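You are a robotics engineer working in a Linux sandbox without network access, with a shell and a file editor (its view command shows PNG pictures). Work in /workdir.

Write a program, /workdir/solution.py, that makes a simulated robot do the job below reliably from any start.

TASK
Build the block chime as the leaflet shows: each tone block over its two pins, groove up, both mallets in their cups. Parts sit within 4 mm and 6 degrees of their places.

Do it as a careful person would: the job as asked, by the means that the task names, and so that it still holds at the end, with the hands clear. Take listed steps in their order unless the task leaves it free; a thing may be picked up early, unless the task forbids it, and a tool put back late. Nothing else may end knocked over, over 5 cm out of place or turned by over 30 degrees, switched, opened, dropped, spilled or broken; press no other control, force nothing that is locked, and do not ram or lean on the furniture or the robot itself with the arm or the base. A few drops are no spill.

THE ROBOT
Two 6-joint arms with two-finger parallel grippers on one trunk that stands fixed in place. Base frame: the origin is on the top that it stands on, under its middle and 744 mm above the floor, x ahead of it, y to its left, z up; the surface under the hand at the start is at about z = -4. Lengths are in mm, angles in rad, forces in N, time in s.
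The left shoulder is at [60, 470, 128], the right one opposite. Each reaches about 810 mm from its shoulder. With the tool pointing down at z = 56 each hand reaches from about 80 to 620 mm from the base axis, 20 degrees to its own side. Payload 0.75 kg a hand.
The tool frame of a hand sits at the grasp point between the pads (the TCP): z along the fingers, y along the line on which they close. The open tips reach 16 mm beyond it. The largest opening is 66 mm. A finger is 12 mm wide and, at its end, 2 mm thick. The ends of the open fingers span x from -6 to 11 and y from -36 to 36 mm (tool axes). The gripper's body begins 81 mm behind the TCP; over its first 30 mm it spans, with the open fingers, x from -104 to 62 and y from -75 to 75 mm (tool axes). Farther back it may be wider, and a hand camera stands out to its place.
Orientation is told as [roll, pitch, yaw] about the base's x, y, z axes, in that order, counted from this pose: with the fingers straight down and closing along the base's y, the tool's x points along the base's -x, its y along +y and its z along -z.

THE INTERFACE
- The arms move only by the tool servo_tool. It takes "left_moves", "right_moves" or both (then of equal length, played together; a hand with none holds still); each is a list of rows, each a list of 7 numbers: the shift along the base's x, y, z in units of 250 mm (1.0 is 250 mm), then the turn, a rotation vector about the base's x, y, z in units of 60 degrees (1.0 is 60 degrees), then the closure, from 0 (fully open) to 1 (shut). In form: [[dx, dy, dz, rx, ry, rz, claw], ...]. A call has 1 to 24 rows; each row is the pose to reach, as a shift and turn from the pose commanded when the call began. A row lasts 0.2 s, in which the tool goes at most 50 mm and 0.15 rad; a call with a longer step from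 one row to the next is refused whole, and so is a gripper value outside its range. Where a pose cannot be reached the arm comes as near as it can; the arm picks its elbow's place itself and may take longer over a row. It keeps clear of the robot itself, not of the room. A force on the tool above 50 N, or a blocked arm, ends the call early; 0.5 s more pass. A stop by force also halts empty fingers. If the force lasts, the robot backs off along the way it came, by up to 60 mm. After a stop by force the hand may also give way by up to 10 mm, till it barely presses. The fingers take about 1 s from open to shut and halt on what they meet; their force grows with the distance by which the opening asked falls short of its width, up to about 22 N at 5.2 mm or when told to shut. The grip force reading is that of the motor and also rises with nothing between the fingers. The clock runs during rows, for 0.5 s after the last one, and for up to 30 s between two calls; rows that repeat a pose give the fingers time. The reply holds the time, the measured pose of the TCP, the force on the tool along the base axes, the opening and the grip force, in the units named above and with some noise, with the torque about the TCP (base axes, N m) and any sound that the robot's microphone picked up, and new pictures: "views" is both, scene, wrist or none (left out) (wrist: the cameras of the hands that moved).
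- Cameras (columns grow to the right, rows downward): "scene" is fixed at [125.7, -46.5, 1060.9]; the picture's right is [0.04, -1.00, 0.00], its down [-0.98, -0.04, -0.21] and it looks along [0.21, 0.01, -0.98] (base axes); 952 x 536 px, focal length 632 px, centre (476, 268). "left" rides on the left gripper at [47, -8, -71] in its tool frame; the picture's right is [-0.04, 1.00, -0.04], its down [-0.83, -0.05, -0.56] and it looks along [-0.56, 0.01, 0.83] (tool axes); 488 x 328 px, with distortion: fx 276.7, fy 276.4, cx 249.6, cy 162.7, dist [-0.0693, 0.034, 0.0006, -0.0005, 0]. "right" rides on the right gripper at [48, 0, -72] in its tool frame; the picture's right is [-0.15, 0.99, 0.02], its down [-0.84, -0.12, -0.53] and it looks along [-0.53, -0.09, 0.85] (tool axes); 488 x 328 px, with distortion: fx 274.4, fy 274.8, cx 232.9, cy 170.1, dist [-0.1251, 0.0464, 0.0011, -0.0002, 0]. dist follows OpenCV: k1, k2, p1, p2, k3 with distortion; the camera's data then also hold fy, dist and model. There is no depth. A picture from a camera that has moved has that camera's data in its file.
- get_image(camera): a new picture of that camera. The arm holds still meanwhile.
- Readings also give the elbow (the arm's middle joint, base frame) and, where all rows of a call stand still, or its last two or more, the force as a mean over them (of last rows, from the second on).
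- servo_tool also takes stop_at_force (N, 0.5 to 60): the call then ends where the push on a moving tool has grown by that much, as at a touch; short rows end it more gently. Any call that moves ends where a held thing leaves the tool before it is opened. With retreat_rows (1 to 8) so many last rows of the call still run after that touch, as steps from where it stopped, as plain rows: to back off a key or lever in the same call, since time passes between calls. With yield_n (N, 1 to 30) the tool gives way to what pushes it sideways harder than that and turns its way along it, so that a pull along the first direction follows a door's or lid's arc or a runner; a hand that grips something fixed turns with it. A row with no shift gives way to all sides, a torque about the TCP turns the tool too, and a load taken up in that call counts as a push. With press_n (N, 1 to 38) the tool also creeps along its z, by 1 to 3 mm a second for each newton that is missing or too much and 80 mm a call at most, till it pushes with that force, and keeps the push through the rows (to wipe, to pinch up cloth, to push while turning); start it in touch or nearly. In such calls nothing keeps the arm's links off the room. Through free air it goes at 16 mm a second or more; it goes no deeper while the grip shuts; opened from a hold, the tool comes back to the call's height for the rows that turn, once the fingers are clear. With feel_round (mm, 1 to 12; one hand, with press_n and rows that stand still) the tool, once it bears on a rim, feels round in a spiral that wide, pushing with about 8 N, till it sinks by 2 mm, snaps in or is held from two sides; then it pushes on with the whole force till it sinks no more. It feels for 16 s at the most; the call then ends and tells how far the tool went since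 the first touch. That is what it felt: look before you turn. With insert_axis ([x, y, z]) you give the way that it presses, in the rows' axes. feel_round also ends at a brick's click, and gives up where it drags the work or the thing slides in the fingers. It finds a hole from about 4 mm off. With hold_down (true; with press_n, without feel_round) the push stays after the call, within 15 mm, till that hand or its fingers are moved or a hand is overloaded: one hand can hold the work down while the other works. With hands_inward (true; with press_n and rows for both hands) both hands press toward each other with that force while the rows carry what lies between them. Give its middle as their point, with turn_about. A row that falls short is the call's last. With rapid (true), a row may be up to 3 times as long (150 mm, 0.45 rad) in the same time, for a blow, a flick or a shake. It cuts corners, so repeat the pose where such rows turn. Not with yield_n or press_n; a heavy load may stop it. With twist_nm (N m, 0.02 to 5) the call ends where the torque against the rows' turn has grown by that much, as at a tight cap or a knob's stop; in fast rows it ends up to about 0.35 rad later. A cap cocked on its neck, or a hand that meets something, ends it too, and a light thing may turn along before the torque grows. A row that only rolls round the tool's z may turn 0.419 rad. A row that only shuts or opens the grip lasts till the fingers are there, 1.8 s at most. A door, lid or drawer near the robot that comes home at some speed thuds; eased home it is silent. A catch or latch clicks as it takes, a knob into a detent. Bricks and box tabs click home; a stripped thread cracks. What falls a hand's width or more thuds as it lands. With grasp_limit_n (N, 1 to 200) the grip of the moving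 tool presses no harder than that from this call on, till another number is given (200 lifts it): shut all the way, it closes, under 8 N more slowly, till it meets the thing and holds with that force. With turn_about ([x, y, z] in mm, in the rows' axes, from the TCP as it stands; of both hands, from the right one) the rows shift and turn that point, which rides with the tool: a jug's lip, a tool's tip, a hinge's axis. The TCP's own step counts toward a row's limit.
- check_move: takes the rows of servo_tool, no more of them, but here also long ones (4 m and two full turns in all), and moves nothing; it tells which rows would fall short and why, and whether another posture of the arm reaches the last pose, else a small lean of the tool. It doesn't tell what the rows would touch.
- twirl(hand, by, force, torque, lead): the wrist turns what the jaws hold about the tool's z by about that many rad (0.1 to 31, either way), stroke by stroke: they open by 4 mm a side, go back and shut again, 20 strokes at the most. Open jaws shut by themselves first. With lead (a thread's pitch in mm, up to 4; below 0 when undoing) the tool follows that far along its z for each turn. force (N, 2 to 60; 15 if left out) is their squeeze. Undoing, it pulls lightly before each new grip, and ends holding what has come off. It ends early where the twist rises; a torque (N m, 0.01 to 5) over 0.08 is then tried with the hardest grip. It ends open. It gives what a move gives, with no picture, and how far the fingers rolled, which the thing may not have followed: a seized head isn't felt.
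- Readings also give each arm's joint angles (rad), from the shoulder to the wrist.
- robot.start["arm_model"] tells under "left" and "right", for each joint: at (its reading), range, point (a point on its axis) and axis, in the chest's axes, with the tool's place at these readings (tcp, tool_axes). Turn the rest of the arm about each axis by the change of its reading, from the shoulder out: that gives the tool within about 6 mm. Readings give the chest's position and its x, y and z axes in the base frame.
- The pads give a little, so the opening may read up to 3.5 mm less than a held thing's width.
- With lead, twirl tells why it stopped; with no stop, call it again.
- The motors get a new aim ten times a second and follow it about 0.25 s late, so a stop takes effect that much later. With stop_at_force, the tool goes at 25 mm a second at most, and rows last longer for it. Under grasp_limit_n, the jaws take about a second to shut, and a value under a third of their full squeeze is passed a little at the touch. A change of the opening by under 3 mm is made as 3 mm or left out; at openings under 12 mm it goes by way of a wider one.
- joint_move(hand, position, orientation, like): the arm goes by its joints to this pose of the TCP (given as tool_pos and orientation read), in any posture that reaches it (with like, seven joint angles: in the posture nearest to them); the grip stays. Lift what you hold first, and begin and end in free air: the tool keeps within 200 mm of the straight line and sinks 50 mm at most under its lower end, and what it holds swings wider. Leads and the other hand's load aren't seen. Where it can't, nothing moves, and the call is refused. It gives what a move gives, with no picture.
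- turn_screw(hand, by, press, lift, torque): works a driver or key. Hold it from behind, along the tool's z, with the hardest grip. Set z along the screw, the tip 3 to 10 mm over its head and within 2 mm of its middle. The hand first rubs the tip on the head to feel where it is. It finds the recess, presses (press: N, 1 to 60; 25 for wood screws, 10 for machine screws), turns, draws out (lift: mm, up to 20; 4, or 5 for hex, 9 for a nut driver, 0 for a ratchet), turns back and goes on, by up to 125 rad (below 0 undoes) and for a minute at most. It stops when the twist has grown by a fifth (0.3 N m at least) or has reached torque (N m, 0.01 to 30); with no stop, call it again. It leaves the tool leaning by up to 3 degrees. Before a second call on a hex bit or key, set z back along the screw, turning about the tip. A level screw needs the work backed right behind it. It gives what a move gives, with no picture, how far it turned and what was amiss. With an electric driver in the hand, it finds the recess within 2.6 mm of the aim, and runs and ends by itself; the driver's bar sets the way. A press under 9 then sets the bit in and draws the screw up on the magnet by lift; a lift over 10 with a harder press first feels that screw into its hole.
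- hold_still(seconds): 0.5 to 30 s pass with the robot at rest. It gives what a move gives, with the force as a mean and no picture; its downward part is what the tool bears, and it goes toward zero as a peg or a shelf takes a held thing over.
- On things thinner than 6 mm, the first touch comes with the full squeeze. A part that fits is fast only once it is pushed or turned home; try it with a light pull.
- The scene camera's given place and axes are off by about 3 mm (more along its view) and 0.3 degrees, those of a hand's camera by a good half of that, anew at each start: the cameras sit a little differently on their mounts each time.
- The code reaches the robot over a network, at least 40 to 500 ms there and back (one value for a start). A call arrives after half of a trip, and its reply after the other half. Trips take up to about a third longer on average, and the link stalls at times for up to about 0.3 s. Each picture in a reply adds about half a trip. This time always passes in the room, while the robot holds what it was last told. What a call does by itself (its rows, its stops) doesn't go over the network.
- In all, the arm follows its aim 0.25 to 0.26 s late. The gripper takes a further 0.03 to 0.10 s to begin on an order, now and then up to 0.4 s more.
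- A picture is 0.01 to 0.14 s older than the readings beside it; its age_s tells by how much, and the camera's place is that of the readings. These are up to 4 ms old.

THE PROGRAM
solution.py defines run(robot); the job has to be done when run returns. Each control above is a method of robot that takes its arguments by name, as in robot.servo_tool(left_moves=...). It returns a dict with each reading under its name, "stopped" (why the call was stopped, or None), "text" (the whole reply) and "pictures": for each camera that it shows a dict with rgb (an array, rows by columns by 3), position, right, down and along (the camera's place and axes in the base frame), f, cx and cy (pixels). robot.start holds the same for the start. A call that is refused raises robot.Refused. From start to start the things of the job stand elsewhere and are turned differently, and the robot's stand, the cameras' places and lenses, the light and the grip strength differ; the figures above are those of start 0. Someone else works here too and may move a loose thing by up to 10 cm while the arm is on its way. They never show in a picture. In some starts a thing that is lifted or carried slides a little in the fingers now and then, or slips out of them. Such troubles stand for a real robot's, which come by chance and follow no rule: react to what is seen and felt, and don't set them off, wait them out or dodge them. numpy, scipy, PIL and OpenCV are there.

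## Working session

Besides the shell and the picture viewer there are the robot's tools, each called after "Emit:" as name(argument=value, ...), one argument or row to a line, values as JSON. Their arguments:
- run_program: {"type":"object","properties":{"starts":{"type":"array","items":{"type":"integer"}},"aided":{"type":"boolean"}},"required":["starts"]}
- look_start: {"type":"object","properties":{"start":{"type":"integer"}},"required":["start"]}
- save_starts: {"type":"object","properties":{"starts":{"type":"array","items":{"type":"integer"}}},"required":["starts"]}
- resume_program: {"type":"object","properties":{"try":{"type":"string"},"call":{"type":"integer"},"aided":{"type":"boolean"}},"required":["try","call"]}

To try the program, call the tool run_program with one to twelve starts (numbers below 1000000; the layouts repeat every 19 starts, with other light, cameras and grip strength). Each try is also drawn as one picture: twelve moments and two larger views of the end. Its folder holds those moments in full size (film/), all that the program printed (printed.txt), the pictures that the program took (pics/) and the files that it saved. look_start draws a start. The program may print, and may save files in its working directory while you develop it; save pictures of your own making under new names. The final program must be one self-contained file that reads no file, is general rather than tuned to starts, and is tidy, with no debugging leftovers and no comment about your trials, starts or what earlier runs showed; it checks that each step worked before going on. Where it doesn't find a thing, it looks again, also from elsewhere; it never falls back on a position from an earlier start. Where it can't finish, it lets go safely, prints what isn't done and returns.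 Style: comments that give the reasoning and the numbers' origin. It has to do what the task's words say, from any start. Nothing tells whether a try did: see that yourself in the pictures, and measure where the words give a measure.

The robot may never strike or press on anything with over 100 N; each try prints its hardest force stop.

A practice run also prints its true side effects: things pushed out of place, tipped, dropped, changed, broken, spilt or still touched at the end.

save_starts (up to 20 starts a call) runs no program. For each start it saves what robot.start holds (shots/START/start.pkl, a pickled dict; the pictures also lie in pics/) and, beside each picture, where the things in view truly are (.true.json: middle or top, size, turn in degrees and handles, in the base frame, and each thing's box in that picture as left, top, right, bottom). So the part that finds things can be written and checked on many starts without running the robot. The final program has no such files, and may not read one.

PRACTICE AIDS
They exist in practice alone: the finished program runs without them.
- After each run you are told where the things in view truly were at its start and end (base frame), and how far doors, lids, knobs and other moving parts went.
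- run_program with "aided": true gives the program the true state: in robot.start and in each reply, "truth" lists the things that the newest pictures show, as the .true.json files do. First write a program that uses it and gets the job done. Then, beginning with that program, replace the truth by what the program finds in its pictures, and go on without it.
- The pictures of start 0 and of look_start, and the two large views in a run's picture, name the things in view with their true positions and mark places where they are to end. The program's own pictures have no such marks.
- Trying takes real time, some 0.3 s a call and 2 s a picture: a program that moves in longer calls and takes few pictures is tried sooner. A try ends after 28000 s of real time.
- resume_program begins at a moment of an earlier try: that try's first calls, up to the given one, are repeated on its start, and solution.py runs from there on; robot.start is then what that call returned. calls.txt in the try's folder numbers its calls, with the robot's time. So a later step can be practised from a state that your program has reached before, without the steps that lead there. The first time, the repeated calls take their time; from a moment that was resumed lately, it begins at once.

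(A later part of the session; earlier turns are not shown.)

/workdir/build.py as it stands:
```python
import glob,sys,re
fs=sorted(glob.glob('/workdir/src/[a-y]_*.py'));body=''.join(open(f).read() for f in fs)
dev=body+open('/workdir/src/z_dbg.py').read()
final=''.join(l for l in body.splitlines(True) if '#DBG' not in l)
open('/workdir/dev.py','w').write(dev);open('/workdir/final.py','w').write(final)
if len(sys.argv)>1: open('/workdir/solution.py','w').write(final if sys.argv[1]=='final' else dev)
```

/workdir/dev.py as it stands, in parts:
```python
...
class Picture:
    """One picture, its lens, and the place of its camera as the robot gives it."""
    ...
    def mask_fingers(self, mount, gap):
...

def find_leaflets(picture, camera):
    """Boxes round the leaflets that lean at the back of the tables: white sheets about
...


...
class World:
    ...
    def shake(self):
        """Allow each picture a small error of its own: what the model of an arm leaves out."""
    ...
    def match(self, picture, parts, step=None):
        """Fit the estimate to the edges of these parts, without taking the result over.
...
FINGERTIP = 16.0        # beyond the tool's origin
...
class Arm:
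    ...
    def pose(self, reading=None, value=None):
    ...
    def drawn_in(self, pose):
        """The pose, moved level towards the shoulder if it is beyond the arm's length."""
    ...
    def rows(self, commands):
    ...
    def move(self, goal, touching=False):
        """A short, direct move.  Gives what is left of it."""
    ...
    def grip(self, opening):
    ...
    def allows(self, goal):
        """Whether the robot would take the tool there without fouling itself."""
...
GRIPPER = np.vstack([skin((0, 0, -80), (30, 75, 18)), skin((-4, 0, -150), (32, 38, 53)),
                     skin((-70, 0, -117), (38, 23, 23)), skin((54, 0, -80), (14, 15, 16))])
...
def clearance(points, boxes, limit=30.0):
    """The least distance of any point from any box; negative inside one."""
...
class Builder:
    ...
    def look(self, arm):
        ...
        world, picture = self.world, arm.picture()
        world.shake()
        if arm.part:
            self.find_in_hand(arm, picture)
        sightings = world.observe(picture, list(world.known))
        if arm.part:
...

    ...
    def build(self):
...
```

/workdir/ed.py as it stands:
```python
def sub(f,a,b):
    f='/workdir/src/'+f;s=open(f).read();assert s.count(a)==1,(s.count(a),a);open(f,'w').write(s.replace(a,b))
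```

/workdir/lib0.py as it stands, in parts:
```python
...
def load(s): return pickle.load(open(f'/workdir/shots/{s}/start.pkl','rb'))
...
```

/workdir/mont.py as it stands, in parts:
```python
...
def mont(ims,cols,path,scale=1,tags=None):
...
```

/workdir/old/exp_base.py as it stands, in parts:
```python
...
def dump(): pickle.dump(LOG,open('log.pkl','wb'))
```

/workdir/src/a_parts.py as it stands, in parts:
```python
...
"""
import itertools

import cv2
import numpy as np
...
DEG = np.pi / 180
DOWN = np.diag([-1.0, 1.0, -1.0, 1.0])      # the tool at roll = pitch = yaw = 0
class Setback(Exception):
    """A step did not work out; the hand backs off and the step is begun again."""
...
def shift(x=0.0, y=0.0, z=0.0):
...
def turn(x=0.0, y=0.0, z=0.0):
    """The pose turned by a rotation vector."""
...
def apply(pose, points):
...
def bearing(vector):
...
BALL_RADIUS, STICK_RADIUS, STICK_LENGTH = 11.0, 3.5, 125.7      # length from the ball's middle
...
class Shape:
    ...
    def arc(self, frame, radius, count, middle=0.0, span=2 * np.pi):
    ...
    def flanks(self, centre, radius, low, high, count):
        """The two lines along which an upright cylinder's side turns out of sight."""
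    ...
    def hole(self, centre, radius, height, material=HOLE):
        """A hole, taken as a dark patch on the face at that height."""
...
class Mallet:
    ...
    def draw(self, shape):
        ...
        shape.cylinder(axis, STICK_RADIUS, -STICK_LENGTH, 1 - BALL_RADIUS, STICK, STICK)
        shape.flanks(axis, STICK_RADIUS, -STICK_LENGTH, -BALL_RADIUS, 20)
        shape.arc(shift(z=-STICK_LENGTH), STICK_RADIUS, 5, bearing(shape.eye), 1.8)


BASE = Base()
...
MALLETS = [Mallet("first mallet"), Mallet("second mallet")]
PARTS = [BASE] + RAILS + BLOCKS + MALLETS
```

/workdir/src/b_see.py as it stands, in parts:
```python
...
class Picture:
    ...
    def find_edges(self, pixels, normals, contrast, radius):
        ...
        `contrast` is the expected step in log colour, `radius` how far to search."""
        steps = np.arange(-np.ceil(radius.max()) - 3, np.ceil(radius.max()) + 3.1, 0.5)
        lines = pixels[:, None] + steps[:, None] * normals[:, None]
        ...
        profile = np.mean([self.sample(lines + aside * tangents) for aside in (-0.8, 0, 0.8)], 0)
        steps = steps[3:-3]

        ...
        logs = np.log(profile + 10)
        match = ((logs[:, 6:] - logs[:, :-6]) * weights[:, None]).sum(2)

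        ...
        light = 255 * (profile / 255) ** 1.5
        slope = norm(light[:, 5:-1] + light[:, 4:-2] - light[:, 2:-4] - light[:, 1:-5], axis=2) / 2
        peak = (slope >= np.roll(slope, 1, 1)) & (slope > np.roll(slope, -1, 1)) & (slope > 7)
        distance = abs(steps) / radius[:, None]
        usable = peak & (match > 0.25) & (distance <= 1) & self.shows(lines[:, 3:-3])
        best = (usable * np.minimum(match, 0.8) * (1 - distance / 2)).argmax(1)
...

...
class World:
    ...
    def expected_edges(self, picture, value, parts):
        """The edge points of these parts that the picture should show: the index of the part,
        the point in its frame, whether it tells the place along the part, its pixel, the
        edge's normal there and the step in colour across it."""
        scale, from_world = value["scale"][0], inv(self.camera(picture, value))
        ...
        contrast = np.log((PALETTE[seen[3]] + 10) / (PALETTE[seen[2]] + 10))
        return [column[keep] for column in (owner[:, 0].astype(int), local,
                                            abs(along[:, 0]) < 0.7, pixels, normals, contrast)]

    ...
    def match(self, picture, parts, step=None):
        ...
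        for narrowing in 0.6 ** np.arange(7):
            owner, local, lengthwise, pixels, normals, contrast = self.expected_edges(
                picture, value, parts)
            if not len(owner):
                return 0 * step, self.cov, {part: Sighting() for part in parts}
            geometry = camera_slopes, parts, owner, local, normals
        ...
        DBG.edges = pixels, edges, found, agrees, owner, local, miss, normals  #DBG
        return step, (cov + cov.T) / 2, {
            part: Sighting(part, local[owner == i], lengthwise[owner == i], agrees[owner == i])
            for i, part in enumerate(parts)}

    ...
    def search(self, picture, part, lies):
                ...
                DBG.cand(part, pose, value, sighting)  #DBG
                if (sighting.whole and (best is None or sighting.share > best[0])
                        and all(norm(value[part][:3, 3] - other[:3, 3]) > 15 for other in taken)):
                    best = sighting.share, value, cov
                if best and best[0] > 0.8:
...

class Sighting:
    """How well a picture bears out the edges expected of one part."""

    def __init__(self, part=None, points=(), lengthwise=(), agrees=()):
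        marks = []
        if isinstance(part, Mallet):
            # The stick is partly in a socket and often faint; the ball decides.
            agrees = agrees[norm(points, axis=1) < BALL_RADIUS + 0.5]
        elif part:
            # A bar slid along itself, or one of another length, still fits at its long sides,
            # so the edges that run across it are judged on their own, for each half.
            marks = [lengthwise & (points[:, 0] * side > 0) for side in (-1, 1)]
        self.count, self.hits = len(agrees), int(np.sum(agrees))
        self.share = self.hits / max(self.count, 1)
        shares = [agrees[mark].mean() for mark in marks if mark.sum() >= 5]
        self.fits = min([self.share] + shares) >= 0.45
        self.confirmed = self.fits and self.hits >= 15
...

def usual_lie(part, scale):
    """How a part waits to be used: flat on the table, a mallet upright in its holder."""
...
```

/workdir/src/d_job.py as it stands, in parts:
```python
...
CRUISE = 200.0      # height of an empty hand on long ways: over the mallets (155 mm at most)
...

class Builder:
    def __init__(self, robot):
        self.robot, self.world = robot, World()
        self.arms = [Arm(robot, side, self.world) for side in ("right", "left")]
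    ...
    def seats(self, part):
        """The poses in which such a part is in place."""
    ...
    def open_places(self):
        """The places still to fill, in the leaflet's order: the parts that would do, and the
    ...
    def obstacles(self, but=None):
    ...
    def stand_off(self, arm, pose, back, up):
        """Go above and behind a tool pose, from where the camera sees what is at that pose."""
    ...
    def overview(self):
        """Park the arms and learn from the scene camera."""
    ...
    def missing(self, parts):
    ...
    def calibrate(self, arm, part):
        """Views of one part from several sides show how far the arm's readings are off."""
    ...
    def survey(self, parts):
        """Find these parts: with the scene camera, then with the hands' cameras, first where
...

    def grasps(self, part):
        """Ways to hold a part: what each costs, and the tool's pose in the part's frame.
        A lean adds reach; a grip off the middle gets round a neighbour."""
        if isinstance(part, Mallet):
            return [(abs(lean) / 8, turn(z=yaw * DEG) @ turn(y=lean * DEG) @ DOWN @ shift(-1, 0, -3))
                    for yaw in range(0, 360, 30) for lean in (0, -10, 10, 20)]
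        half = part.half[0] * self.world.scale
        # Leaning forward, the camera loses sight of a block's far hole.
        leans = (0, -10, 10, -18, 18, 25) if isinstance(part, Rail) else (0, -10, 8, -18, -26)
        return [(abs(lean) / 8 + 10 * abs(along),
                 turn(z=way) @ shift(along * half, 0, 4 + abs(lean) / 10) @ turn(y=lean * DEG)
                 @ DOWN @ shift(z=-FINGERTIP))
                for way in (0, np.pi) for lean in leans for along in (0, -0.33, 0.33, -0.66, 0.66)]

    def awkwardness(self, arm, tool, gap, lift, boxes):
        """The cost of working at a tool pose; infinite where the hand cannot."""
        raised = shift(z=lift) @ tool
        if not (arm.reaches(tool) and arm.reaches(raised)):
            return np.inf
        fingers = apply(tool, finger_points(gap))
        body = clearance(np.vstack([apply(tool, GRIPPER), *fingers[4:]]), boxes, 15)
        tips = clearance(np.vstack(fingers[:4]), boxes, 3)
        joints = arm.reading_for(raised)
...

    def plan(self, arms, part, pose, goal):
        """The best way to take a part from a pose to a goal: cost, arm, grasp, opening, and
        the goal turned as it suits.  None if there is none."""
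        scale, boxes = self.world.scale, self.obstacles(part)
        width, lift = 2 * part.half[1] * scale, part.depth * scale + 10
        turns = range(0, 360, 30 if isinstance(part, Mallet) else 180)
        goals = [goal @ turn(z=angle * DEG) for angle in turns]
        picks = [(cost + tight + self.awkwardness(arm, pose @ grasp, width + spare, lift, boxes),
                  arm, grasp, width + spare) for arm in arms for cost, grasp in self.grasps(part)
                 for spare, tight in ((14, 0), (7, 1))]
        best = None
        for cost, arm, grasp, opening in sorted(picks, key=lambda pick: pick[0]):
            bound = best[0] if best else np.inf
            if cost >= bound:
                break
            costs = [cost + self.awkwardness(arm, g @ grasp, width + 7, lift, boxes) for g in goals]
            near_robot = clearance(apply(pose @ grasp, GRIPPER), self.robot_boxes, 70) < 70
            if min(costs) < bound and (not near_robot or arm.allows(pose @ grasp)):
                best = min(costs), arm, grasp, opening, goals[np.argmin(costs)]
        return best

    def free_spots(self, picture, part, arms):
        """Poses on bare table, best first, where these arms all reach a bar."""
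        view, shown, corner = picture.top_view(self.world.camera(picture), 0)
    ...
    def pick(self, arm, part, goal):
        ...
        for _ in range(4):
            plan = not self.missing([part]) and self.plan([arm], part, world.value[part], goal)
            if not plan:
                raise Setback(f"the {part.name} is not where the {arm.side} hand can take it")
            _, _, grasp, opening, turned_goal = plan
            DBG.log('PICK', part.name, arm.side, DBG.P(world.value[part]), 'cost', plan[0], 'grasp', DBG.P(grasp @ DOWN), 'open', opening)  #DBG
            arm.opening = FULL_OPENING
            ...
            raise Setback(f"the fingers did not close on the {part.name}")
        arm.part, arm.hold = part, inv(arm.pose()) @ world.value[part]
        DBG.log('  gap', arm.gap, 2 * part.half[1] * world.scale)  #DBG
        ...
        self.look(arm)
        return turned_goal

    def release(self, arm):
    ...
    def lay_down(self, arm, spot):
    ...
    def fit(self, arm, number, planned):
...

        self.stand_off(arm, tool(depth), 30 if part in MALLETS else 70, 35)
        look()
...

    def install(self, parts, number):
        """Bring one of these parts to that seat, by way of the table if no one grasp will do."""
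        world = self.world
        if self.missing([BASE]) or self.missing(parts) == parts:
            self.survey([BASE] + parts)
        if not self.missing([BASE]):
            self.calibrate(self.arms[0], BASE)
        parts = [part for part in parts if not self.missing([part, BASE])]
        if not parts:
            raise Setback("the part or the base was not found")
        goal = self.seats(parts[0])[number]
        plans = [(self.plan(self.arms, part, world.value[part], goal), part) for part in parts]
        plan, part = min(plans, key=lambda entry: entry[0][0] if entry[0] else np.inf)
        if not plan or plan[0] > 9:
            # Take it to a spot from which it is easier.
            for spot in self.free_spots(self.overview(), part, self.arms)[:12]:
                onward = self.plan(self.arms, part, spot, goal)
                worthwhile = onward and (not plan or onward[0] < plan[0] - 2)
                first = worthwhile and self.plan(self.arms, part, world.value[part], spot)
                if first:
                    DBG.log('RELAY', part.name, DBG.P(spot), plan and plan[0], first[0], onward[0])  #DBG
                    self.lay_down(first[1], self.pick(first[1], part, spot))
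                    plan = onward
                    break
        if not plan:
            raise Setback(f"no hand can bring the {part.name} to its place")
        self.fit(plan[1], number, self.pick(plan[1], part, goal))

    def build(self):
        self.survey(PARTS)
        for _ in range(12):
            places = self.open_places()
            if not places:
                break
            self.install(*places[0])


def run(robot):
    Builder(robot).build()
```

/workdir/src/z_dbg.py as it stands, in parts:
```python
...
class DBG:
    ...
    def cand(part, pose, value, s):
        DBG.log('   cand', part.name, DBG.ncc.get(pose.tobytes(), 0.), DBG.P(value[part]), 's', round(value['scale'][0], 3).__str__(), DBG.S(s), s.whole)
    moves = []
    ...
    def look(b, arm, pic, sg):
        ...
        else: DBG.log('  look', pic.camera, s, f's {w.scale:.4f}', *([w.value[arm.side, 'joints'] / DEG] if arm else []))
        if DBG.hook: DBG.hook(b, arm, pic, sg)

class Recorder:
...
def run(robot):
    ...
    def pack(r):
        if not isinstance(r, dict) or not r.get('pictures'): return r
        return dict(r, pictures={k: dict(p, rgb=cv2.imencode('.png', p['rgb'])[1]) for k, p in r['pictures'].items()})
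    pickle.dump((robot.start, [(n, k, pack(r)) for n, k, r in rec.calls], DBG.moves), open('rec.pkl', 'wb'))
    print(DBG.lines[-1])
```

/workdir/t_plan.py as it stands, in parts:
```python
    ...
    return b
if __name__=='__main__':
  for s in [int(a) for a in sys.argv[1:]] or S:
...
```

View /workdir/v/m1.png

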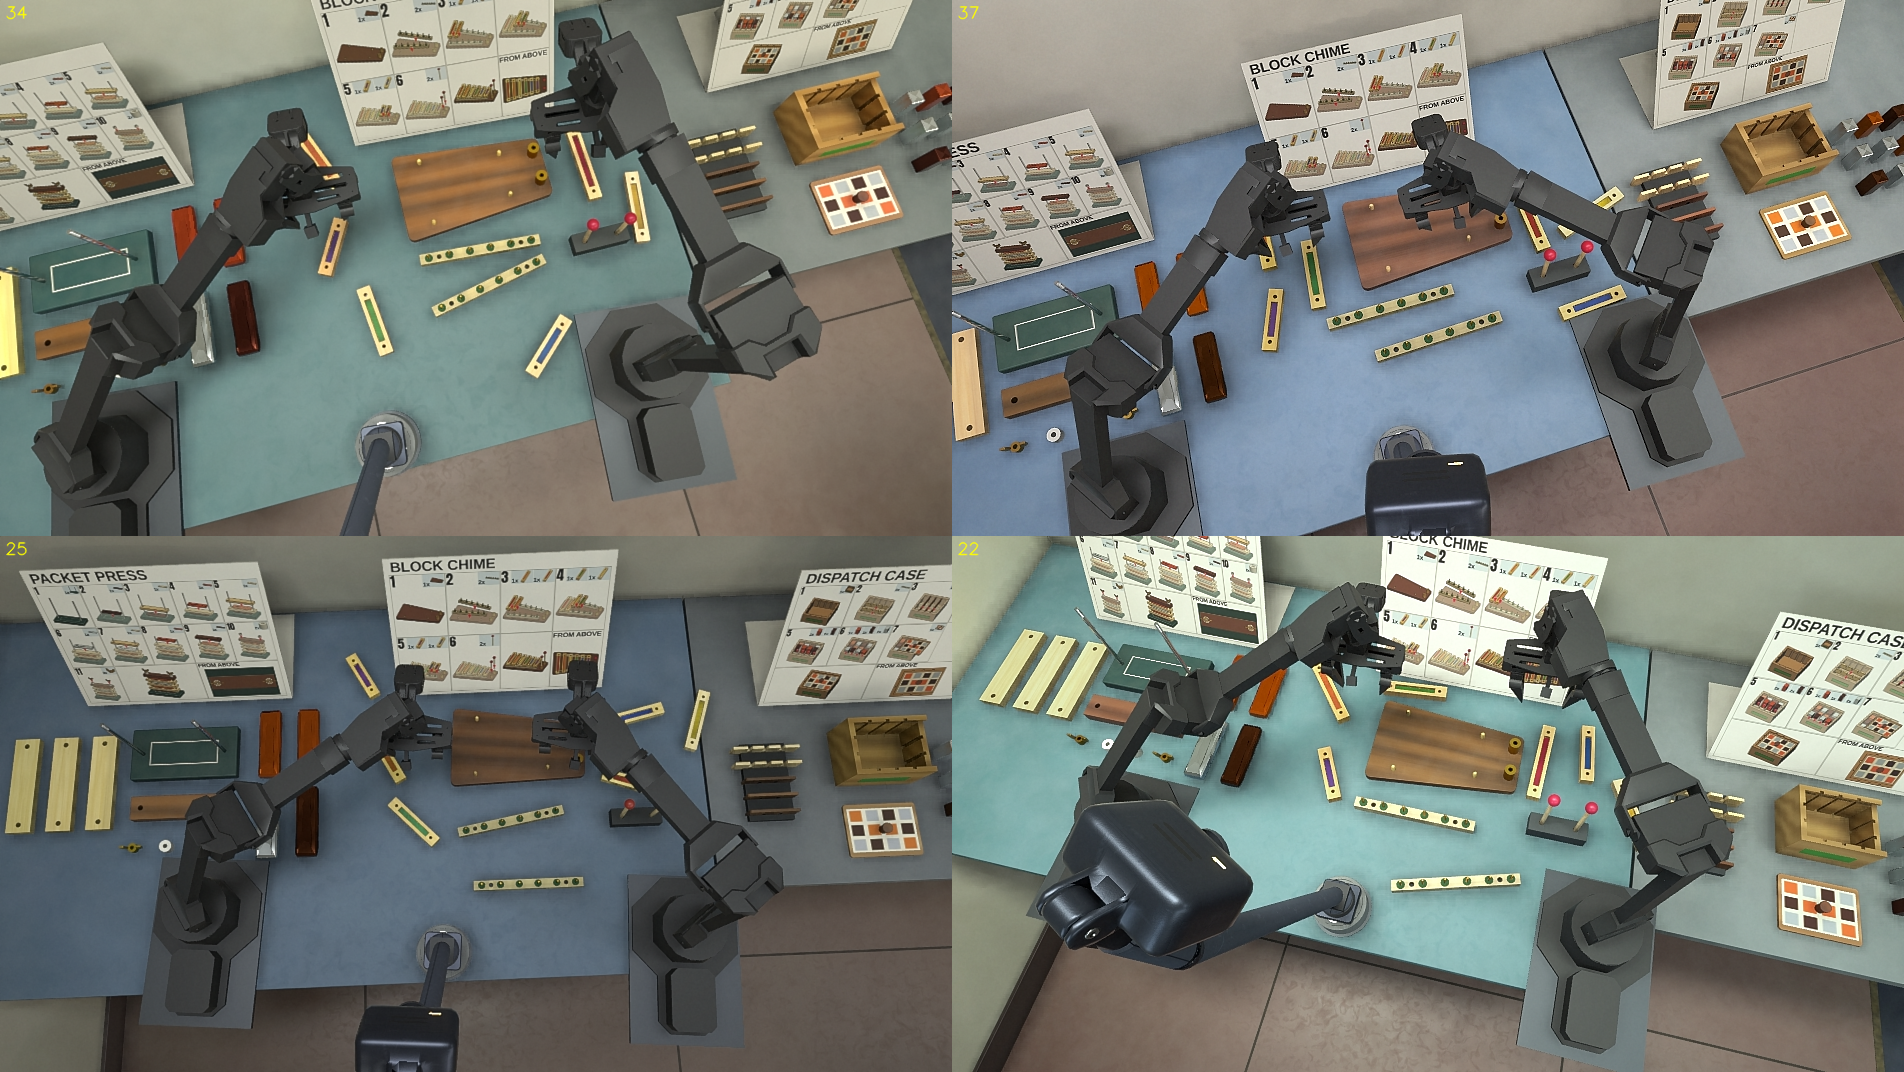

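Emit:
run_program(
  starts=[2],
)

```text
start 2: the program ran to its end; ended at 93 s after 42 calls; force stops 0; side effects: chime rail is still touched; picture: runs/008_start2/film.png
truly, at the start (base frame, mm): chime base middle [400.0, -217.0, 15.0], turned -89.0 degrees; pinned rail middle [184.0, -137.0, 15.0], turned 90.0 degrees; pinned rail middle [80.0, -181.0, 15.0], turned 82.0 degrees; red grooved tone block middle [481.0, -403.0, 3.0], turned -2.0 degrees; orange grooved tone block middle [247.0, -109.0, 3.0], turned -73.0 degrees; yellow grooved tone block middle [427.0, -516.0, 3.0], turned -113.0 degrees; green grooved tone block middle [378.0, -3.0, 3.0], turned -7.0 degrees; blue grooved tone block middle [214.0, -321.0, 3.0], turned 47.0 degrees; purple grooved tone block middle [353.0, 78.0, 3.0], turned 0.0 degrees; mallet middle [253.0, -439.0, 64.0], turned -87.0 degrees; mallet middle [254.0, -501.0, 64.0], turned -87.0 degrees; press base middle [382.0, 461.0, 93.0], turned -87.0 degrees; leaflet middle [600.0, 472.0, 134.0], turned -87.0 degrees; press beam middle [267.0, 456.0, 6.0], turned -87.0 degrees; slim copper foil packet middle [406.0, 287.0, 4.0], turned 3.0 degrees; white collar middle [189.0, 422.0, 2.0], turned -87.0 degrees
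truly, at the end (base frame, mm): chime base middle [400.0, -217.0, 15.0], turned -89.0 degrees; pinned rail middle [184.0, -137.0, 15.0], turned 90.0 degrees; pinned rail middle [443.0, -272.0, 71.0], turned 84.0 degrees; red grooved tone block middle [481.0, -403.0, 3.0], turned -2.0 degrees; orange grooved tone block middle [247.0, -109.0, 3.0], turned -73.0 degrees; yellow grooved tone block middle [427.0, -516.0, 3.0], turned -113.0 degrees; green grooved tone block middle [378.0, -3.0, 3.0], turned -7.0 degrees; blue grooved tone block middle [214.0, -321.0, 3.0], turned 47.0 degrees; purple grooved tone block middle [353.0, 78.0, 3.0], turned 0.0 degrees; mallet middle [253.0, -439.0, 64.0], turned -87.0 degrees; mallet middle [254.0, -501.0, 64.0], turned -87.0 degrees; leaflet middle [624.0, -102.0, 134.0], turned -85.0 degrees; press base middle [382.0, 461.0, 93.0], turned -87.0 degrees; press beam middle [267.0, 456.0, 6.0], turned -87.0 degrees; white collar middle [189.0, 422.0, 2.0], turned -87.0 degrees; leaflet middle [600.0, 472.0, 134.0], turned -87.0 degrees
[42] END calls 42 pics 17 real s 73.06 cpu 19.69
```

```bash
cd /workdir && grep -v cand runs/008_start2/log.txt | cut -c1-200
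```

```text
[0]   travel right (280.0,-680.0,280.0 y-40.1 t0.0) room 18.00 ends 30.00 30.00 3 319.80
[1]   travel left (330.0,500.0,280.0 y0.0 t0.0) room 18.00 ends 30.00 30.00 1 280.00
[3]   look scene  s 1.0000
[3] leaflet 0.46 [ 536. -116.] 460
[3] leaflet 0.36 [504. 428.] 380
[3] leaflet 0.27 [ 512. -940.] 380
[3]   travel right (323.7,-335.1,220.0 y27.1 t0.0) room 18.00 ends 30.00 30.00 3 277.84
[5]   look right bas:169/171 red:32/32 ora:30/30 yel:81/81 s 0.9362 [ 0.53  0.22  0.03 -0.3   0.36 -2.86]
[5]   travel right (289.0,-181.7,220.0 y51.6 t0.0) room 18.00 ends 30.00 30.00 3 220.00
[7]   look right bas:105/108 1ra:81/83 ora:107/109 gre:116/116 pur:112/112 s 0.9363 [ 0.11  0.11  0.1  -0.27  0.48 -3.27]
[7]   travel right (447.8,-170.4,220.0 y37.7 t0.0) room 18.00 ends 30.00 30.00 3 220.00
[9]   look right bas:36/39 gre:50/55 s 0.9372 [-0.19  0.33 -0.65 -0.23  1.01 -3.66]
[9]   travel right (141.4,-193.3,220.0 y73.6 t0.0) room 18.00 ends 30.00 30.00 3 220.00
[11]   look right bas:42/42 1ra:165/176 2ra:104/108 ora:114/114 gre:48/48 pur:119/119 s 0.9382 [-0.22  0.25 -0.57 -0.19  1.02 -3.72]
[11]   travel right (274.2,-335.2,220.0 y32.2 t0.0) room 18.00 ends 30.00 30.00 3 227.60
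[13]   look right bas:171/176 1ra:16/16 red:5/5 ora:19/21 yel:78/78 gre:7/7 blu:20/20 s 0.9390 [-0.16  0.31 -0.51 -0.2   0.88 -3.66]
[13]   travel right (438.4,-323.8,220.0 y21.1 t0.0) room 18.00 ends 30.00 30.00 3 223.45
[15]   look right bas:46/49 red:65/66 yel:4/4 s 0.9397 [-0.2   0.26 -0.47 -0.23  0.9  -3.68]
[15]   travel right (126.6,-356.9,220.0 y59.6 t0.0) room 18.00 ends 30.00 30.00 3 220.00
[17]   look right bas:81/85 1ra:139/140 2ra:62/64 red:8/8 ora:120/120 gre:119/119 blu:97/97 pur:95/95 1ma:16/18 s 0.9413 [-0.17  0.22 -0.   -0.22  0.44 -3.71]
[17]   travel right (264.0,-470.0,220.0 y0.0 t0.0) room 18.00 ends 30.00 30.00 3 224.41
[19]   look right bas:38/38 red:118/118 yel:120/120 1ma:17/25 s 0.9418 [-0.14  0.23 -0.02 -0.18  0.42 -3.7 ]
[19]   travel right (343.9,-259.3,230.0 y36.6 t0.0) room 18.00 ends 30.00 30.00 3 230.00
[21]   look right bas:118/121 red:113/113 ora:34/34 yel:14/14 gre:7/7 s 0.9419 [-0.14  0.24 -0.03 -0.18  0.42 -3.7 ]
[21]   travel right (319.3,-244.4,191.1 y-26.4 t17.2) room 18.00 ends 30.00 30.00 1 191.07
[23]   look right bas:113/113 red:74/74 blu:1/1 s 0.9418 [-0.12  0.24 -0.03 -0.19  0.3  -3.68]
[23]   travel right (306.4,-287.2,169.1 y36.6 t20.1) room 18.00 ends 30.00 30.00 1 169.09
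[25]   look right bas:167/170 red:112/112 ora:13/13 gre:6/6 s 0.9420 [-0.13  0.22 -0.13 -0.15  0.43 -3.68]
[25]   travel right (351.1,-287.2,191.1 y99.6 t17.2) room 18.00 ends 30.00 30.00 1 191.07
[27]   look right bas:98/128 1ra:22/24 ora:65/65 gre:120/120 blu:11/11 pur:120/120 s 0.9421 [-0.12  0.21 -0.16 -0.19  0.45 -3.67]
[28]    check every row is in reach
[29]    check every row is in reach
[29] PICK second rail right (80.2,-181.4,0.1 y82.3 t0.0) cost 0.18 grasp (0.0,0.0,20.0 y0.0 t0.0) open 32.84
[29]   travel right (73.6,-231.0,140.1 y82.3 t0.0) room 18.00 ends 30.00 30.00 3 200.00
[31]   look right 1ra:133/134 2ra:172/180 ora:8/10 s 0.9420 [-0.12  0.22 -0.09 -0.17  0.41 -3.67]
[31]   travel right (80.1,-181.4,52.2 y82.3 t0.0) room 17.77 ends 30.00 29.77 1 52.17
[33]   look right 1ra:21/21 2ra:133/139 s 0.9420 [-0.12  0.22 -0.13 -0.17  0.45 -3.67]
[34]     move  (80.1,-181.4,40.2 y82.3 t0.0) left [-0.28  0.08 -0.96 -0.12  0.11 -0.13] F [-0.7  0.1  2.4]
[35]     move T (80.1,-181.4,27.2 y82.3 t0.0) left [ 0.04  0.01 -0.14 -0.12  0.1  -0.14] F [-1.  1.  2.]
[36]     move T (80.1,-181.4,20.2 y82.3 t0.0) left [ 0.35  1.12  0.47 -0.12  0.1  -0.14] F [-0.5  0.7  2.7]
[37]   gap 17.80 18.84
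[38]     move  (80.1,-181.4,43.4 y82.3 t0.0) left [-1.29 -0.02 -0.98 -0.23  0.13 -0.24] F [-1.   0.7 -4.4]
[39]   look 1ra:14/14 2ra:91/102[0.62, 0.78] hold (1.1,-0.1,-19.0 y-0.1 t0.3) d [ 0.31 -0.22  0.21 -0.   -0.29 -0.07]
[39]   travel right (443.0,-274.1,81.4 y83.6 t0.3) room 8.88 ends 30.00 20.88 3 94.05
[42]   look bas:19/25![0.0] 2ra:97/102 hold (1.0,-0.0,-18.9 y-0.1 t0.2) d [ 0.12  0.04 -0.19 -0.05  0.14  0.01]
[42] CRASH Traceback (most recent call last):
  File "solution.py", line 1424, in run
    try: _run(rec)
         ~~~~^^^^^
  File "solution.py", line 1383, in run
    Builder(robot).build()
    ~~~~~~~~~~~~~~~~~~~~^^
  File "solution.py", line 1379, in build
    self.install(*places[0])
    ~~~~~~~~~~~~^^^^^^^^^^^^
  File "solution.py", line 1371, in install
    self.fit(plan[1], number, self.pick(plan[1], part, goal))
    ~~~~~~~~^^^^^^^^^^^^^^^^^^^^^^^^^^^^^^^^^^^^^^^^^^^^^^^^^
  File "solution.py", line 1307, in fit
    look()
    ~~~~^^
  File "solution.py", line 1301, in look
    raise Setback("the base has moved")
<run_path>.Setback: the base has moved

[42] END calls 42 pics 17 real s 73.06 cpu 19.69
```

```bash
cd /workdir && export OMP_NUM_THREADS=1 && wc -l src/* && cat > replay.py <<'E'
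"""replay.py RUN calls... : replays a try with the program version that ran it (or dev.py with NEW=1) and draws overlays"""
import sys,os,pickle,glob,importlib.util,numpy as np,cv2
from viz import overlay;from mont import mont
def folder(run): return sorted(glob.glob('/workdir/runs/%s'%run.replace(':','_start')))[-1]
def loadrec(run):
    start,calls,moves=pickle.load(open(folder(run)+'/rec.pkl','rb'))[:3]
    for n,k,r in calls:
        if isinstance(r,dict) and r.get('pictures'):
            for p in r['pictures'].values(): p['rgb']=cv2.imdecode(p['rgb'],1)
    return start,calls,moves
def state(run,n,cache={}):
    "the builder as it stood just after the look at call n, and that picture"
    import dev
    if run not in cache: cache[run]=loadrec(run),pickle.load(open(folder(run)+'/rec.pkl','rb'))[3]
    (start,calls,_),snaps=cache[run];sn=snaps[n]
    class R:
        Refused=KeyError
        def check_move(s,**k): return dict(text='')
    r=R();r.start=start;b=dev.Builder(r);w=b.world;P={p.name:p for p in dev.PARTS};K=lambda k:P.get(k,k)
    w.value={K(k):v.copy() for k,v in sn['value'].items()};w.rows={K(k):v for k,v in sn['rows'].items()};w.cov=sn['cov'].copy();w.known=[P[k] for k in sn['known']]
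    b.doubted={P[k] for k in sn['doubted']};b.leaflets=sn['leaflets']
    for a,d in zip(b.arms,sn['arms']): a.__dict__.update(d);a.part=P.get(a.part)
    cam=calls[n-1][1]['camera'];pic=dev.Picture(cam,calls[n-1][2]['pictures'][cam])
    if cam!='scene': pic.mask_fingers(w.value[cam,'mount'],w.arms[cam].gap)
    return b,pic
if __name__=='__main__':
    import dev
    ims=[];tags=[]
    for a in sys.argv[1:]:
        if ':' in a: run=a;continue
        b,pic=state(run,int(a));dev.DBG.edges=None
        if b.world.known and not os.environ.get('RAW'): b.world.match(pic,list(b.world.known))
        k=float(os.environ.get('K',1.3));ims.append(overlay(pic,dev.DBG.edges,k*(1 if pic.camera!='scene' else .512)));tags.append(run+' '+a)
    mont(ims,min(len(ims),int(4/k)),'v/m1.png',1,tags)
E
python - <<'E'
from ed import sub
sub('z_dbg.py','''        if DBG.hook: DBG.hook(b, arm, pic, sg)
''','''        DBG.snap(b)
    snaps = {}
    @staticmethod
    def snap(b):
        w = b.world; N = lambda k: getattr(k, 'name', k)
        DBG.snaps[DBG.ncall] = dict(value={N(k): v.copy() for k, v in w.value.items()}, rows={N(k): v for k, v in w.rows.items()}, cov=w.cov.copy(),
            known=[p.name for p in w.known], doubted=[p.name for p in b.doubted], leaflets=b.leaflets,
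            arms=[dict(reading=a.reading, gap=a.gap, opening=a.opening, part=N(a.part), hold=a.hold) for a in b.arms])
''')
sub('z_dbg.py','DBG.moves), open','DBG.moves, DBG.snaps), open')
sub('d_job.py','''        world.shake()
        if arm.part:
            self.find_in_hand''','''        world.shake()
        DBG.snap(self)  #DBG
        if arm.part:
            self.find_in_hand''')
E
python build.py; grep -E "^\[(3|19)\].*cand.*mall" runs/008_start2/log.txt; cat > t1.py <<'E'
from dev import *;import dev
from replay import *
start,calls,_=loadrec('008:2')
class R:
    Refused=KeyError
    def __getattr__(s,n):
        def f(**k): DBG.ncall+=1;return calls[DBG.ncall-1][2]
        return f
r=R();r.start=start
try: Builder(r).build()
except Setback as e: print(e)
d=pickle.load(open(folder('008:2')+'/rec.pkl','rb'));pickle.dump((*d[:3],DBG.snaps),open(folder('008:2')+'/rec.pkl','wb'))
E
python t1.py; python replay.py 008:2 3 19 27 33 39 42
```

```text
  275 src/a_parts.py
  438 src/b_see.py
  200 src/c_arm.py
  470 src/d_job.py
   49 src/z_dbg.py
 1432 total
[3]    cand first mallet 0.79 (251.2,-494.7,122.4 y-0.0 t0.9) s 0.936 15/27 False
[3]    cand first mallet 0.55 (251.9,-433.4,122.4 y-0.0 t0.5) s 0.936 18/27 True
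[3]    cand first mallet 0.49 (624.6,339.7,122.5 y0.0 t0.9) s 0.936 2/28! False
[3]    cand first mallet 0.48 (331.4,-305.3,122.4 y-0.0 t0.4) s 0.936 11/23 False
[3]    cand first mallet 0.48 (382.9,-304.7,122.4 y0.0 t0.0) s 0.936 13/23 False
[3]    cand second mallet 0.79 (251.3,-494.9,122.4 y-0.0 t0.7) s 0.936 15/27 False
[3]    cand second mallet 0.49 (623.8,341.2,122.5 y0.0 t0.3) s 0.936 2/28! False
[3]    cand second mallet 0.48 (331.3,-305.4,122.4 y-0.0 t0.4) s 0.936 11/23 False
[3]    cand second mallet 0.48 (382.8,-304.8,122.3 y0.0 t0.0) s 0.936 13/23 False
[19]    cand second mallet 0.77 (251.3,-501.2,121.4 y-0.0 t1.8) s 0.942 28/28 True
the base has moved
```

View /workdir/v/m1.png

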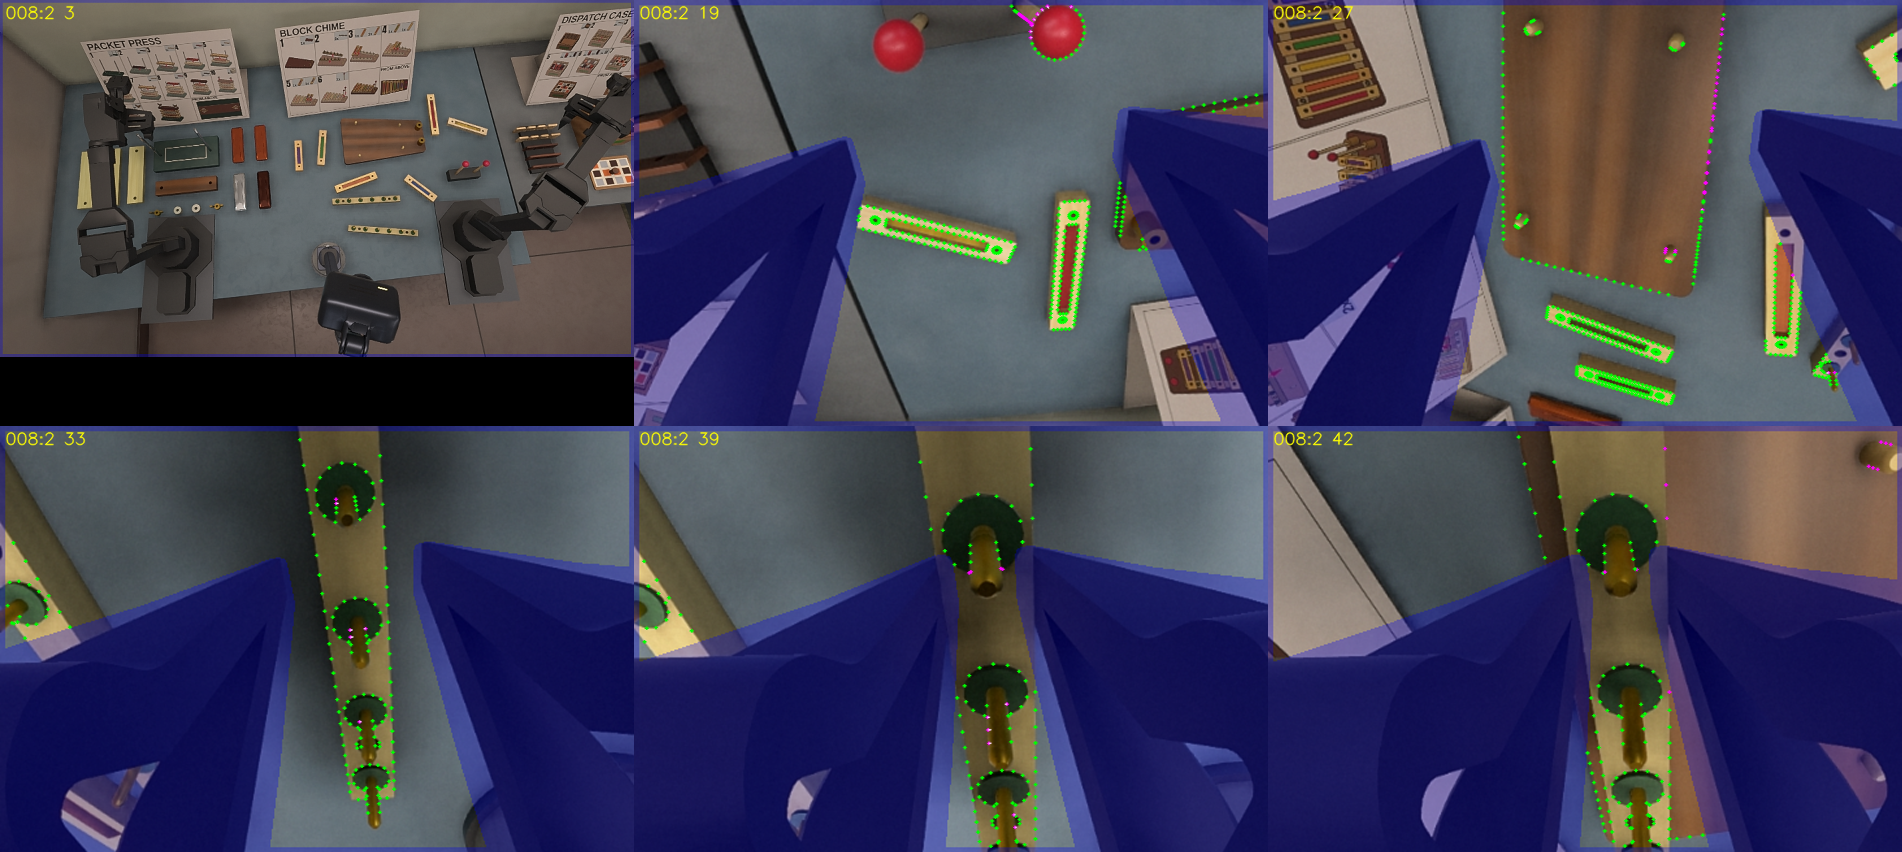

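```bash
cd /workdir && export OMP_NUM_THREADS=1 && python - <<'E'
from ed import sub
import re
sub('a_parts.py','''        shape.flanks(axis, STICK_RADIUS, -STICK_LENGTH, -BALL_RADIUS, 20)
        shape.arc(shift(z=-STICK_LENGTH), STICK_RADIUS, 5, bearing(shape.eye), 1.8)''','''        # The stick's edges are used when it lies, or hangs in the fingers: not in a socket.
        if shape.up[2] < 0.9 or norm(shape.eye) < 102:
            shape.flanks(axis, STICK_RADIUS, -STICK_LENGTH, -BALL_RADIUS, 20)
            shape.arc(shift(z=-STICK_LENGTH), STICK_RADIUS, 5, bearing(shape.eye), 1.8)''')
sub('b_see.py','''        the point in its frame, whether it tells the place along the part, its pixel, the
        edge's normal there and the step in colour across it."""''','''        the point in its frame, whether its edge runs across the part, whether that edge is
        a bold one, its pixel, the edge's normal there and the step in colour across it."""''')
sub('b_see.py','''        return [column[keep] for column in (owner[:, 0].astype(int), local,
                                            abs(along[:, 0]) < 0.7, pixels, normals, contrast)]''','''        bold = ~np.isin(seen[2:4], (DOWEL, PIN, STICK)).any(0)
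        return [column[keep] for column in (owner[:, 0].astype(int), local, abs(along[:, 0]) < 0.7,
                                            bold, pixels, normals, contrast)]''')
sub('b_see.py','owner, local, lengthwise, pixels, normals, contrast = self','owner, local, across, bold, pixels, normals, contrast = self')
sub('b_see.py','''        return step, (cov + cov.T) / 2, {
            part: Sighting(part, local[owner == i], lengthwise[owner == i], agrees[owner == i])
            for i, part in enumerate(parts)}''','''        half = across * np.sign(local[:, 0]) * (abs(local[:, 0]) > BALL_RADIUS)
        return step, (cov + cov.T) / 2, {
            part: Sighting(agrees[bold & (owner == i)], half[bold & (owner == i)])
            for i, part in enumerate(parts)}''')
sub('b_see.py','{part: Sighting() for','{part: Sighting(owner, owner) for')
s=open('src/b_see.py').read();a=s.index('class Sighting');b=s.index('def usual_lie')
s=s[:a]+'''class Sighting:
    """How well a picture bears out the bold edges expected of one part.  A bar slid along
    itself, or one of another length, still fits at its long sides, so the edges that run
    across it are also judged on their own, for each `half` (-1 or 1) of it."""

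    def __init__(self, agrees, half):
        self.count, self.hits = len(agrees), int(agrees.sum())
        self.share = self.hits / max(self.count, 1)
        self.shares = [agrees[half == side].mean() for side in (-1, 1) if (half == side).sum() >= 5]
        self.worst = min([self.share] + self.shares)
        self.fits = self.worst >= 0.45
        self.confirmed = self.fits and self.hits >= 15
        self.refuted = self.worst < 0.35 and self.count >= 20


'''+s[b:]
s=s.replace('''                if (sighting.whole and (best is None or sighting.share > best[0])
''','''                whole = sighting.confirmed and (len(sighting.shares) == 2 or part in MALLETS)
                if (whole and sighting.worst > (best[0] if best else 0.6)
''').replace('best = sighting.share, value, cov','best = sighting.worst, value, cov')
s=s.replace('''        steps = np.arange(-np.ceil(radius.max()) - 3, np.ceil(radius.max()) + 3.1, 0.5)''','''        steps = np.arange(-np.ceil(radius.max()) - 3.5, np.ceil(radius.max()) + 3.6, 0.5)''').replace('steps = steps[3:-3]','steps = steps[4:-4]').replace('lines[:, 3:-3]','lines[:, 4:-4]').replace('logs[:, 6:] - logs[:, :-6]','logs[:, 8:] - logs[:, :-8]').replace('light[:, 5:-1] + light[:, 4:-2] - light[:, 2:-4] - light[:, 1:-5]','light[:, 6:-2] + light[:, 5:-3] - light[:, 3:-5] - light[:, 2:-6]').replace('(slope > 7)','(slope > TH[0])').replace('(match > 0.25)','(match > TH[1])')
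open('src/b_see.py','w').write(s)
sub('z_dbg.py',', DBG.S(s), s.whole)',', DBG.S(s))')
E
python build.py; cat > t1.py <<'E'
from dev import *;import dev
from replay import *
for th in ((7,.25),(4,.25),(4,.18),(2.5,.18),(2.5,.12)):
    dev.TH=th;o=[];fa=[];rng=np.random.default_rng(0)
    for n in (5,9,15,17,21,27,33,39,42):
        b,pic=state('008:2',n);w=b.world;sg=w.match(pic,list(w.known))[2];o.append(f'{DBG.edges[3].mean():.2f}')
        for p in w.known: w.value[p]=shift(*rng.normal(0,20,2))@w.value[p]
        w.match(pic,list(w.known));fa.append(DBG.edges[3].mean())
    print(th,o,np.mean(fa).round(3))
E
python t1.py
```

```text
(7, 0.25) ['1.00', '0.91', '0.97', '0.98', '0.99', '0.95', '0.96', '0.92', '0.91'] 0.027
(4, 0.25) ['1.00', '0.91', '0.97', '0.98', '0.99', '0.95', '0.97', '0.92', '0.91'] 0.028
(4, 0.18) ['1.00', '0.91', '0.97', '0.99', '0.99', '0.96', '0.97', '0.93', '0.93'] 0.031
(2.5, 0.18) ['1.00', '0.91', '0.97', '0.99', '0.99', '0.96', '0.97', '0.93', '0.93'] 0.031
(2.5, 0.12) ['1.00', '0.92', '0.97', '0.99', '0.99', '0.97', '0.97', '0.93', '0.94'] 0.038
```

```bash
cd /workdir && export OMP_NUM_THREADS=1 && python - <<'E'
from ed import sub
sub('b_see.py','TH[0]','4');sub('b_see.py','TH[1]','0.18')
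sub('a_parts.py','import itertools\n','import itertools\nfrom collections import namedtuple\n')
s=open('src/d_job.py').read();a=s.index('    def grasps');b=s.index('    def awkwardness')
s=s[:a]+'''    def grasps(self, part):
        """Ways to take a part: the cost, and the tool's pose in the part's frame before and after
        the fingers shut.  Leaning and rolling add reach, and like a grip off the middle they
        get round tall neighbours.  A bar turns flat to rolled pads; a ball does not care."""
        if isinstance(part, Mallet):
            for yaw, lean, roll in itertools.product(range(0, 360, 30), (0, -10, 10),
                                                     (0, -15, 15, -30, 30)):
                grasp = (turn(z=yaw * DEG) @ turn(x=roll * DEG) @ turn(y=lean * DEG)
                         @ DOWN @ shift(-1, 0, -4 - abs(roll) / 8))
                yield (abs(lean) + abs(roll)) / 8, grasp, grasp
            return
        half = part.half * self.world.scale
        # Leaning far forward, the camera would lose sight of a block's far hole.
        leans = (0, -10, 10, -18, 18, 25) if isinstance(part, Rail) else (0, -10, 8, -18, -26)
        for way, lean, along, roll in itertools.product(
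                (0, np.pi), leans, (0, -0.34, 0.34, -0.68, 0.68), (0, -8, 8, -16, 16)):
            grasp = (turn(z=way) @ shift(along * half[0], 0, 4 + abs(lean) / 10 + abs(roll) / 5)
                     @ turn(y=lean * DEG) @ DOWN @ shift(z=-FINGERTIP))
            rolled = shift(z=half[2]) @ turn(x=roll * DEG) @ shift(z=-half[2]) @ grasp
            yield abs(lean) / 8 + 10 * abs(along) + abs(roll) / 2, rolled, grasp

'''+s[b:]
a=s.index('    def plan(');b=s.index('    def free_spots')
s=s[:a]+'''    def plan(self, arms, part, pose, goal):
        """The cheapest Plan for taking a part from a pose to a goal; NO_PLAN if there is none."""
        scale, boxes = self.world.scale, self.obstacles(part)
        width, lift = 2 * part.half[1] * scale, part.depth * scale + 10
        turns = range(0, 360, 20 if isinstance(part, Mallet) else 180)
        goals = [goal @ turn(z=angle * DEG) for angle in turns]
        best = NO_PLAN
        for (cost, grasp, hold), arm in itertools.product(
                sorted(self.grasps(part), key=lambda entry: entry[0]), arms):
            if cost >= best.cost:
                break
            tool = pose @ grasp
            cost, opening = min((cost + tight + self.awkwardness(arm, tool, gap, lift, boxes), gap)
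                                for gap, tight in ((width + 14, 0), (width + 7, 1)))
            if cost >= best.cost:
                continue
            costs = [cost + self.awkwardness(arm, g @ hold, width + 7, lift, boxes) for g in goals]
            near_robot = clearance(apply(tool, GRIPPER), self.robot_boxes, 50) < 50
            if min(costs) < best.cost and (not near_robot or arm.allows(tool)):
                best = Plan(min(costs), arm, part, grasp, hold, opening, goals[np.argmin(costs)])
        return best

'''+s[b:]
a=s.index('    def install(')
s=s[:a]+'''    def install(self, parts, number):
        """Bring one of these parts to that seat, by way of the table if no one grasp will do."""
        world = self.world
        if self.missing([BASE]) or self.missing(parts) == parts:
            self.survey([BASE] + parts)
        if not self.missing([BASE]):
            self.calibrate(self.arms[0], BASE)
        parts = [part for part in parts if not self.missing([part, BASE])]
        if not parts:
            raise Setback("the part or the base was not found")
        goal = self.seats(parts[0])[number]
        plan = min((self.plan(self.arms, part, world.value[part], goal) for part in parts),
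                   key=lambda plan: plan.cost)
        part = plan.part or parts[0]
        if plan.cost > 6 and part not in MALLETS:
            for spot in self.free_spots(self.overview(), part, self.arms)[:12]:
                onward = self.plan(self.arms, part, spot, goal)
                if onward.cost < plan.cost - 2:
                    first = self.plan(self.arms, part, world.value[part], spot)
                    if first.arm:
                        DBG.log('RELAY', part.name, DBG.P(spot), plan.cost, first.cost, onward.cost)  #DBG
                        self.lay_down(first.arm, self.pick(first.arm, part, spot))
                        plan = onward
                        break
        if not plan.arm:
            raise Setback(f"no hand can bring the {part.name} to its place")
        self.fit(plan.arm, number, self.pick(plan.arm, part, goal))

    def recover(self):
        for arm in self.arms:
            if arm.part:
                self.doubted.add(arm.part)
                self.release(arm)
            elif arm.pose()[2, 3] < CRUISE - 30:
                arm.grip(max(arm.opening, arm.gap + 8))
                arm.move(arm.drawn_in(shift(z=50) @ arm.pose()))

    def build(self):
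        self.survey(PARTS)
        setbacks = 0
        for _ in range(14):
            places = self.open_places()
            if not places or setbacks > 2:
                break
            try:
                self.install(*places[0])
            except Setback as why:
                DBG.log('SETBACK', why)  #DBG
                setbacks += 1
                self.recover()
        self.overview()


def run(robot):
    Builder(robot).build()
'''
open('src/d_job.py','w').write(s)
sub('d_job.py','''

class Builder:''','''
Plan = namedtuple("Plan", "cost arm part grasp hold opening goal")
NO_PLAN = Plan(np.inf, *[None] * 6)


class Builder:''')
sub('d_job.py','''            plan = not self.missing([part]) and self.plan([arm], part, world.value[part], goal)
            if not plan:
                raise Setback(f"the {part.name} is not where the {arm.side} hand can take it")
            _, _, grasp, opening, turned_goal = plan
''','''            plan = self.plan([arm], part, world.value[part], goal)
            if self.missing([part]) or not plan.arm:
                raise Setback(f"the {part.name} is not where the {arm.side} hand can take it")
            grasp, opening = plan.grasp, plan.opening
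''')
sub('d_job.py','''arm.part, arm.hold = part, inv(arm.pose()) @ world.value[part]''','''arm.part, arm.hold = part, inv(arm.pose()) @ tool @ inv(plan.hold)''')
sub('d_job.py','return turned_goal','return plan.goal')
sub('d_job.py','''        self.stand_off(arm, tool(depth), 30 if part in MALLETS else 70, 35)''','''        self.stand_off(arm, tool(depth), 0.85 * part.half[0], 30 if part in MALLETS else 55)''')
E
python build.py dev;  python t_plan.py 0 3 6 9 15 18
```

```text
Traceback (most recent call last):
  File "/workdir/t_plan.py", line 31, in <module>
    o=f(plan)
  File "/workdir/t_plan.py", line 30, in <lambda>
    f=lambda pl:f"{pl[1].side[0]}{pl[0]:.0f}" if pl else 'X'
                   ^^^^^^^^^^
AttributeError: 'NoneType' object has no attribute 'side'
```

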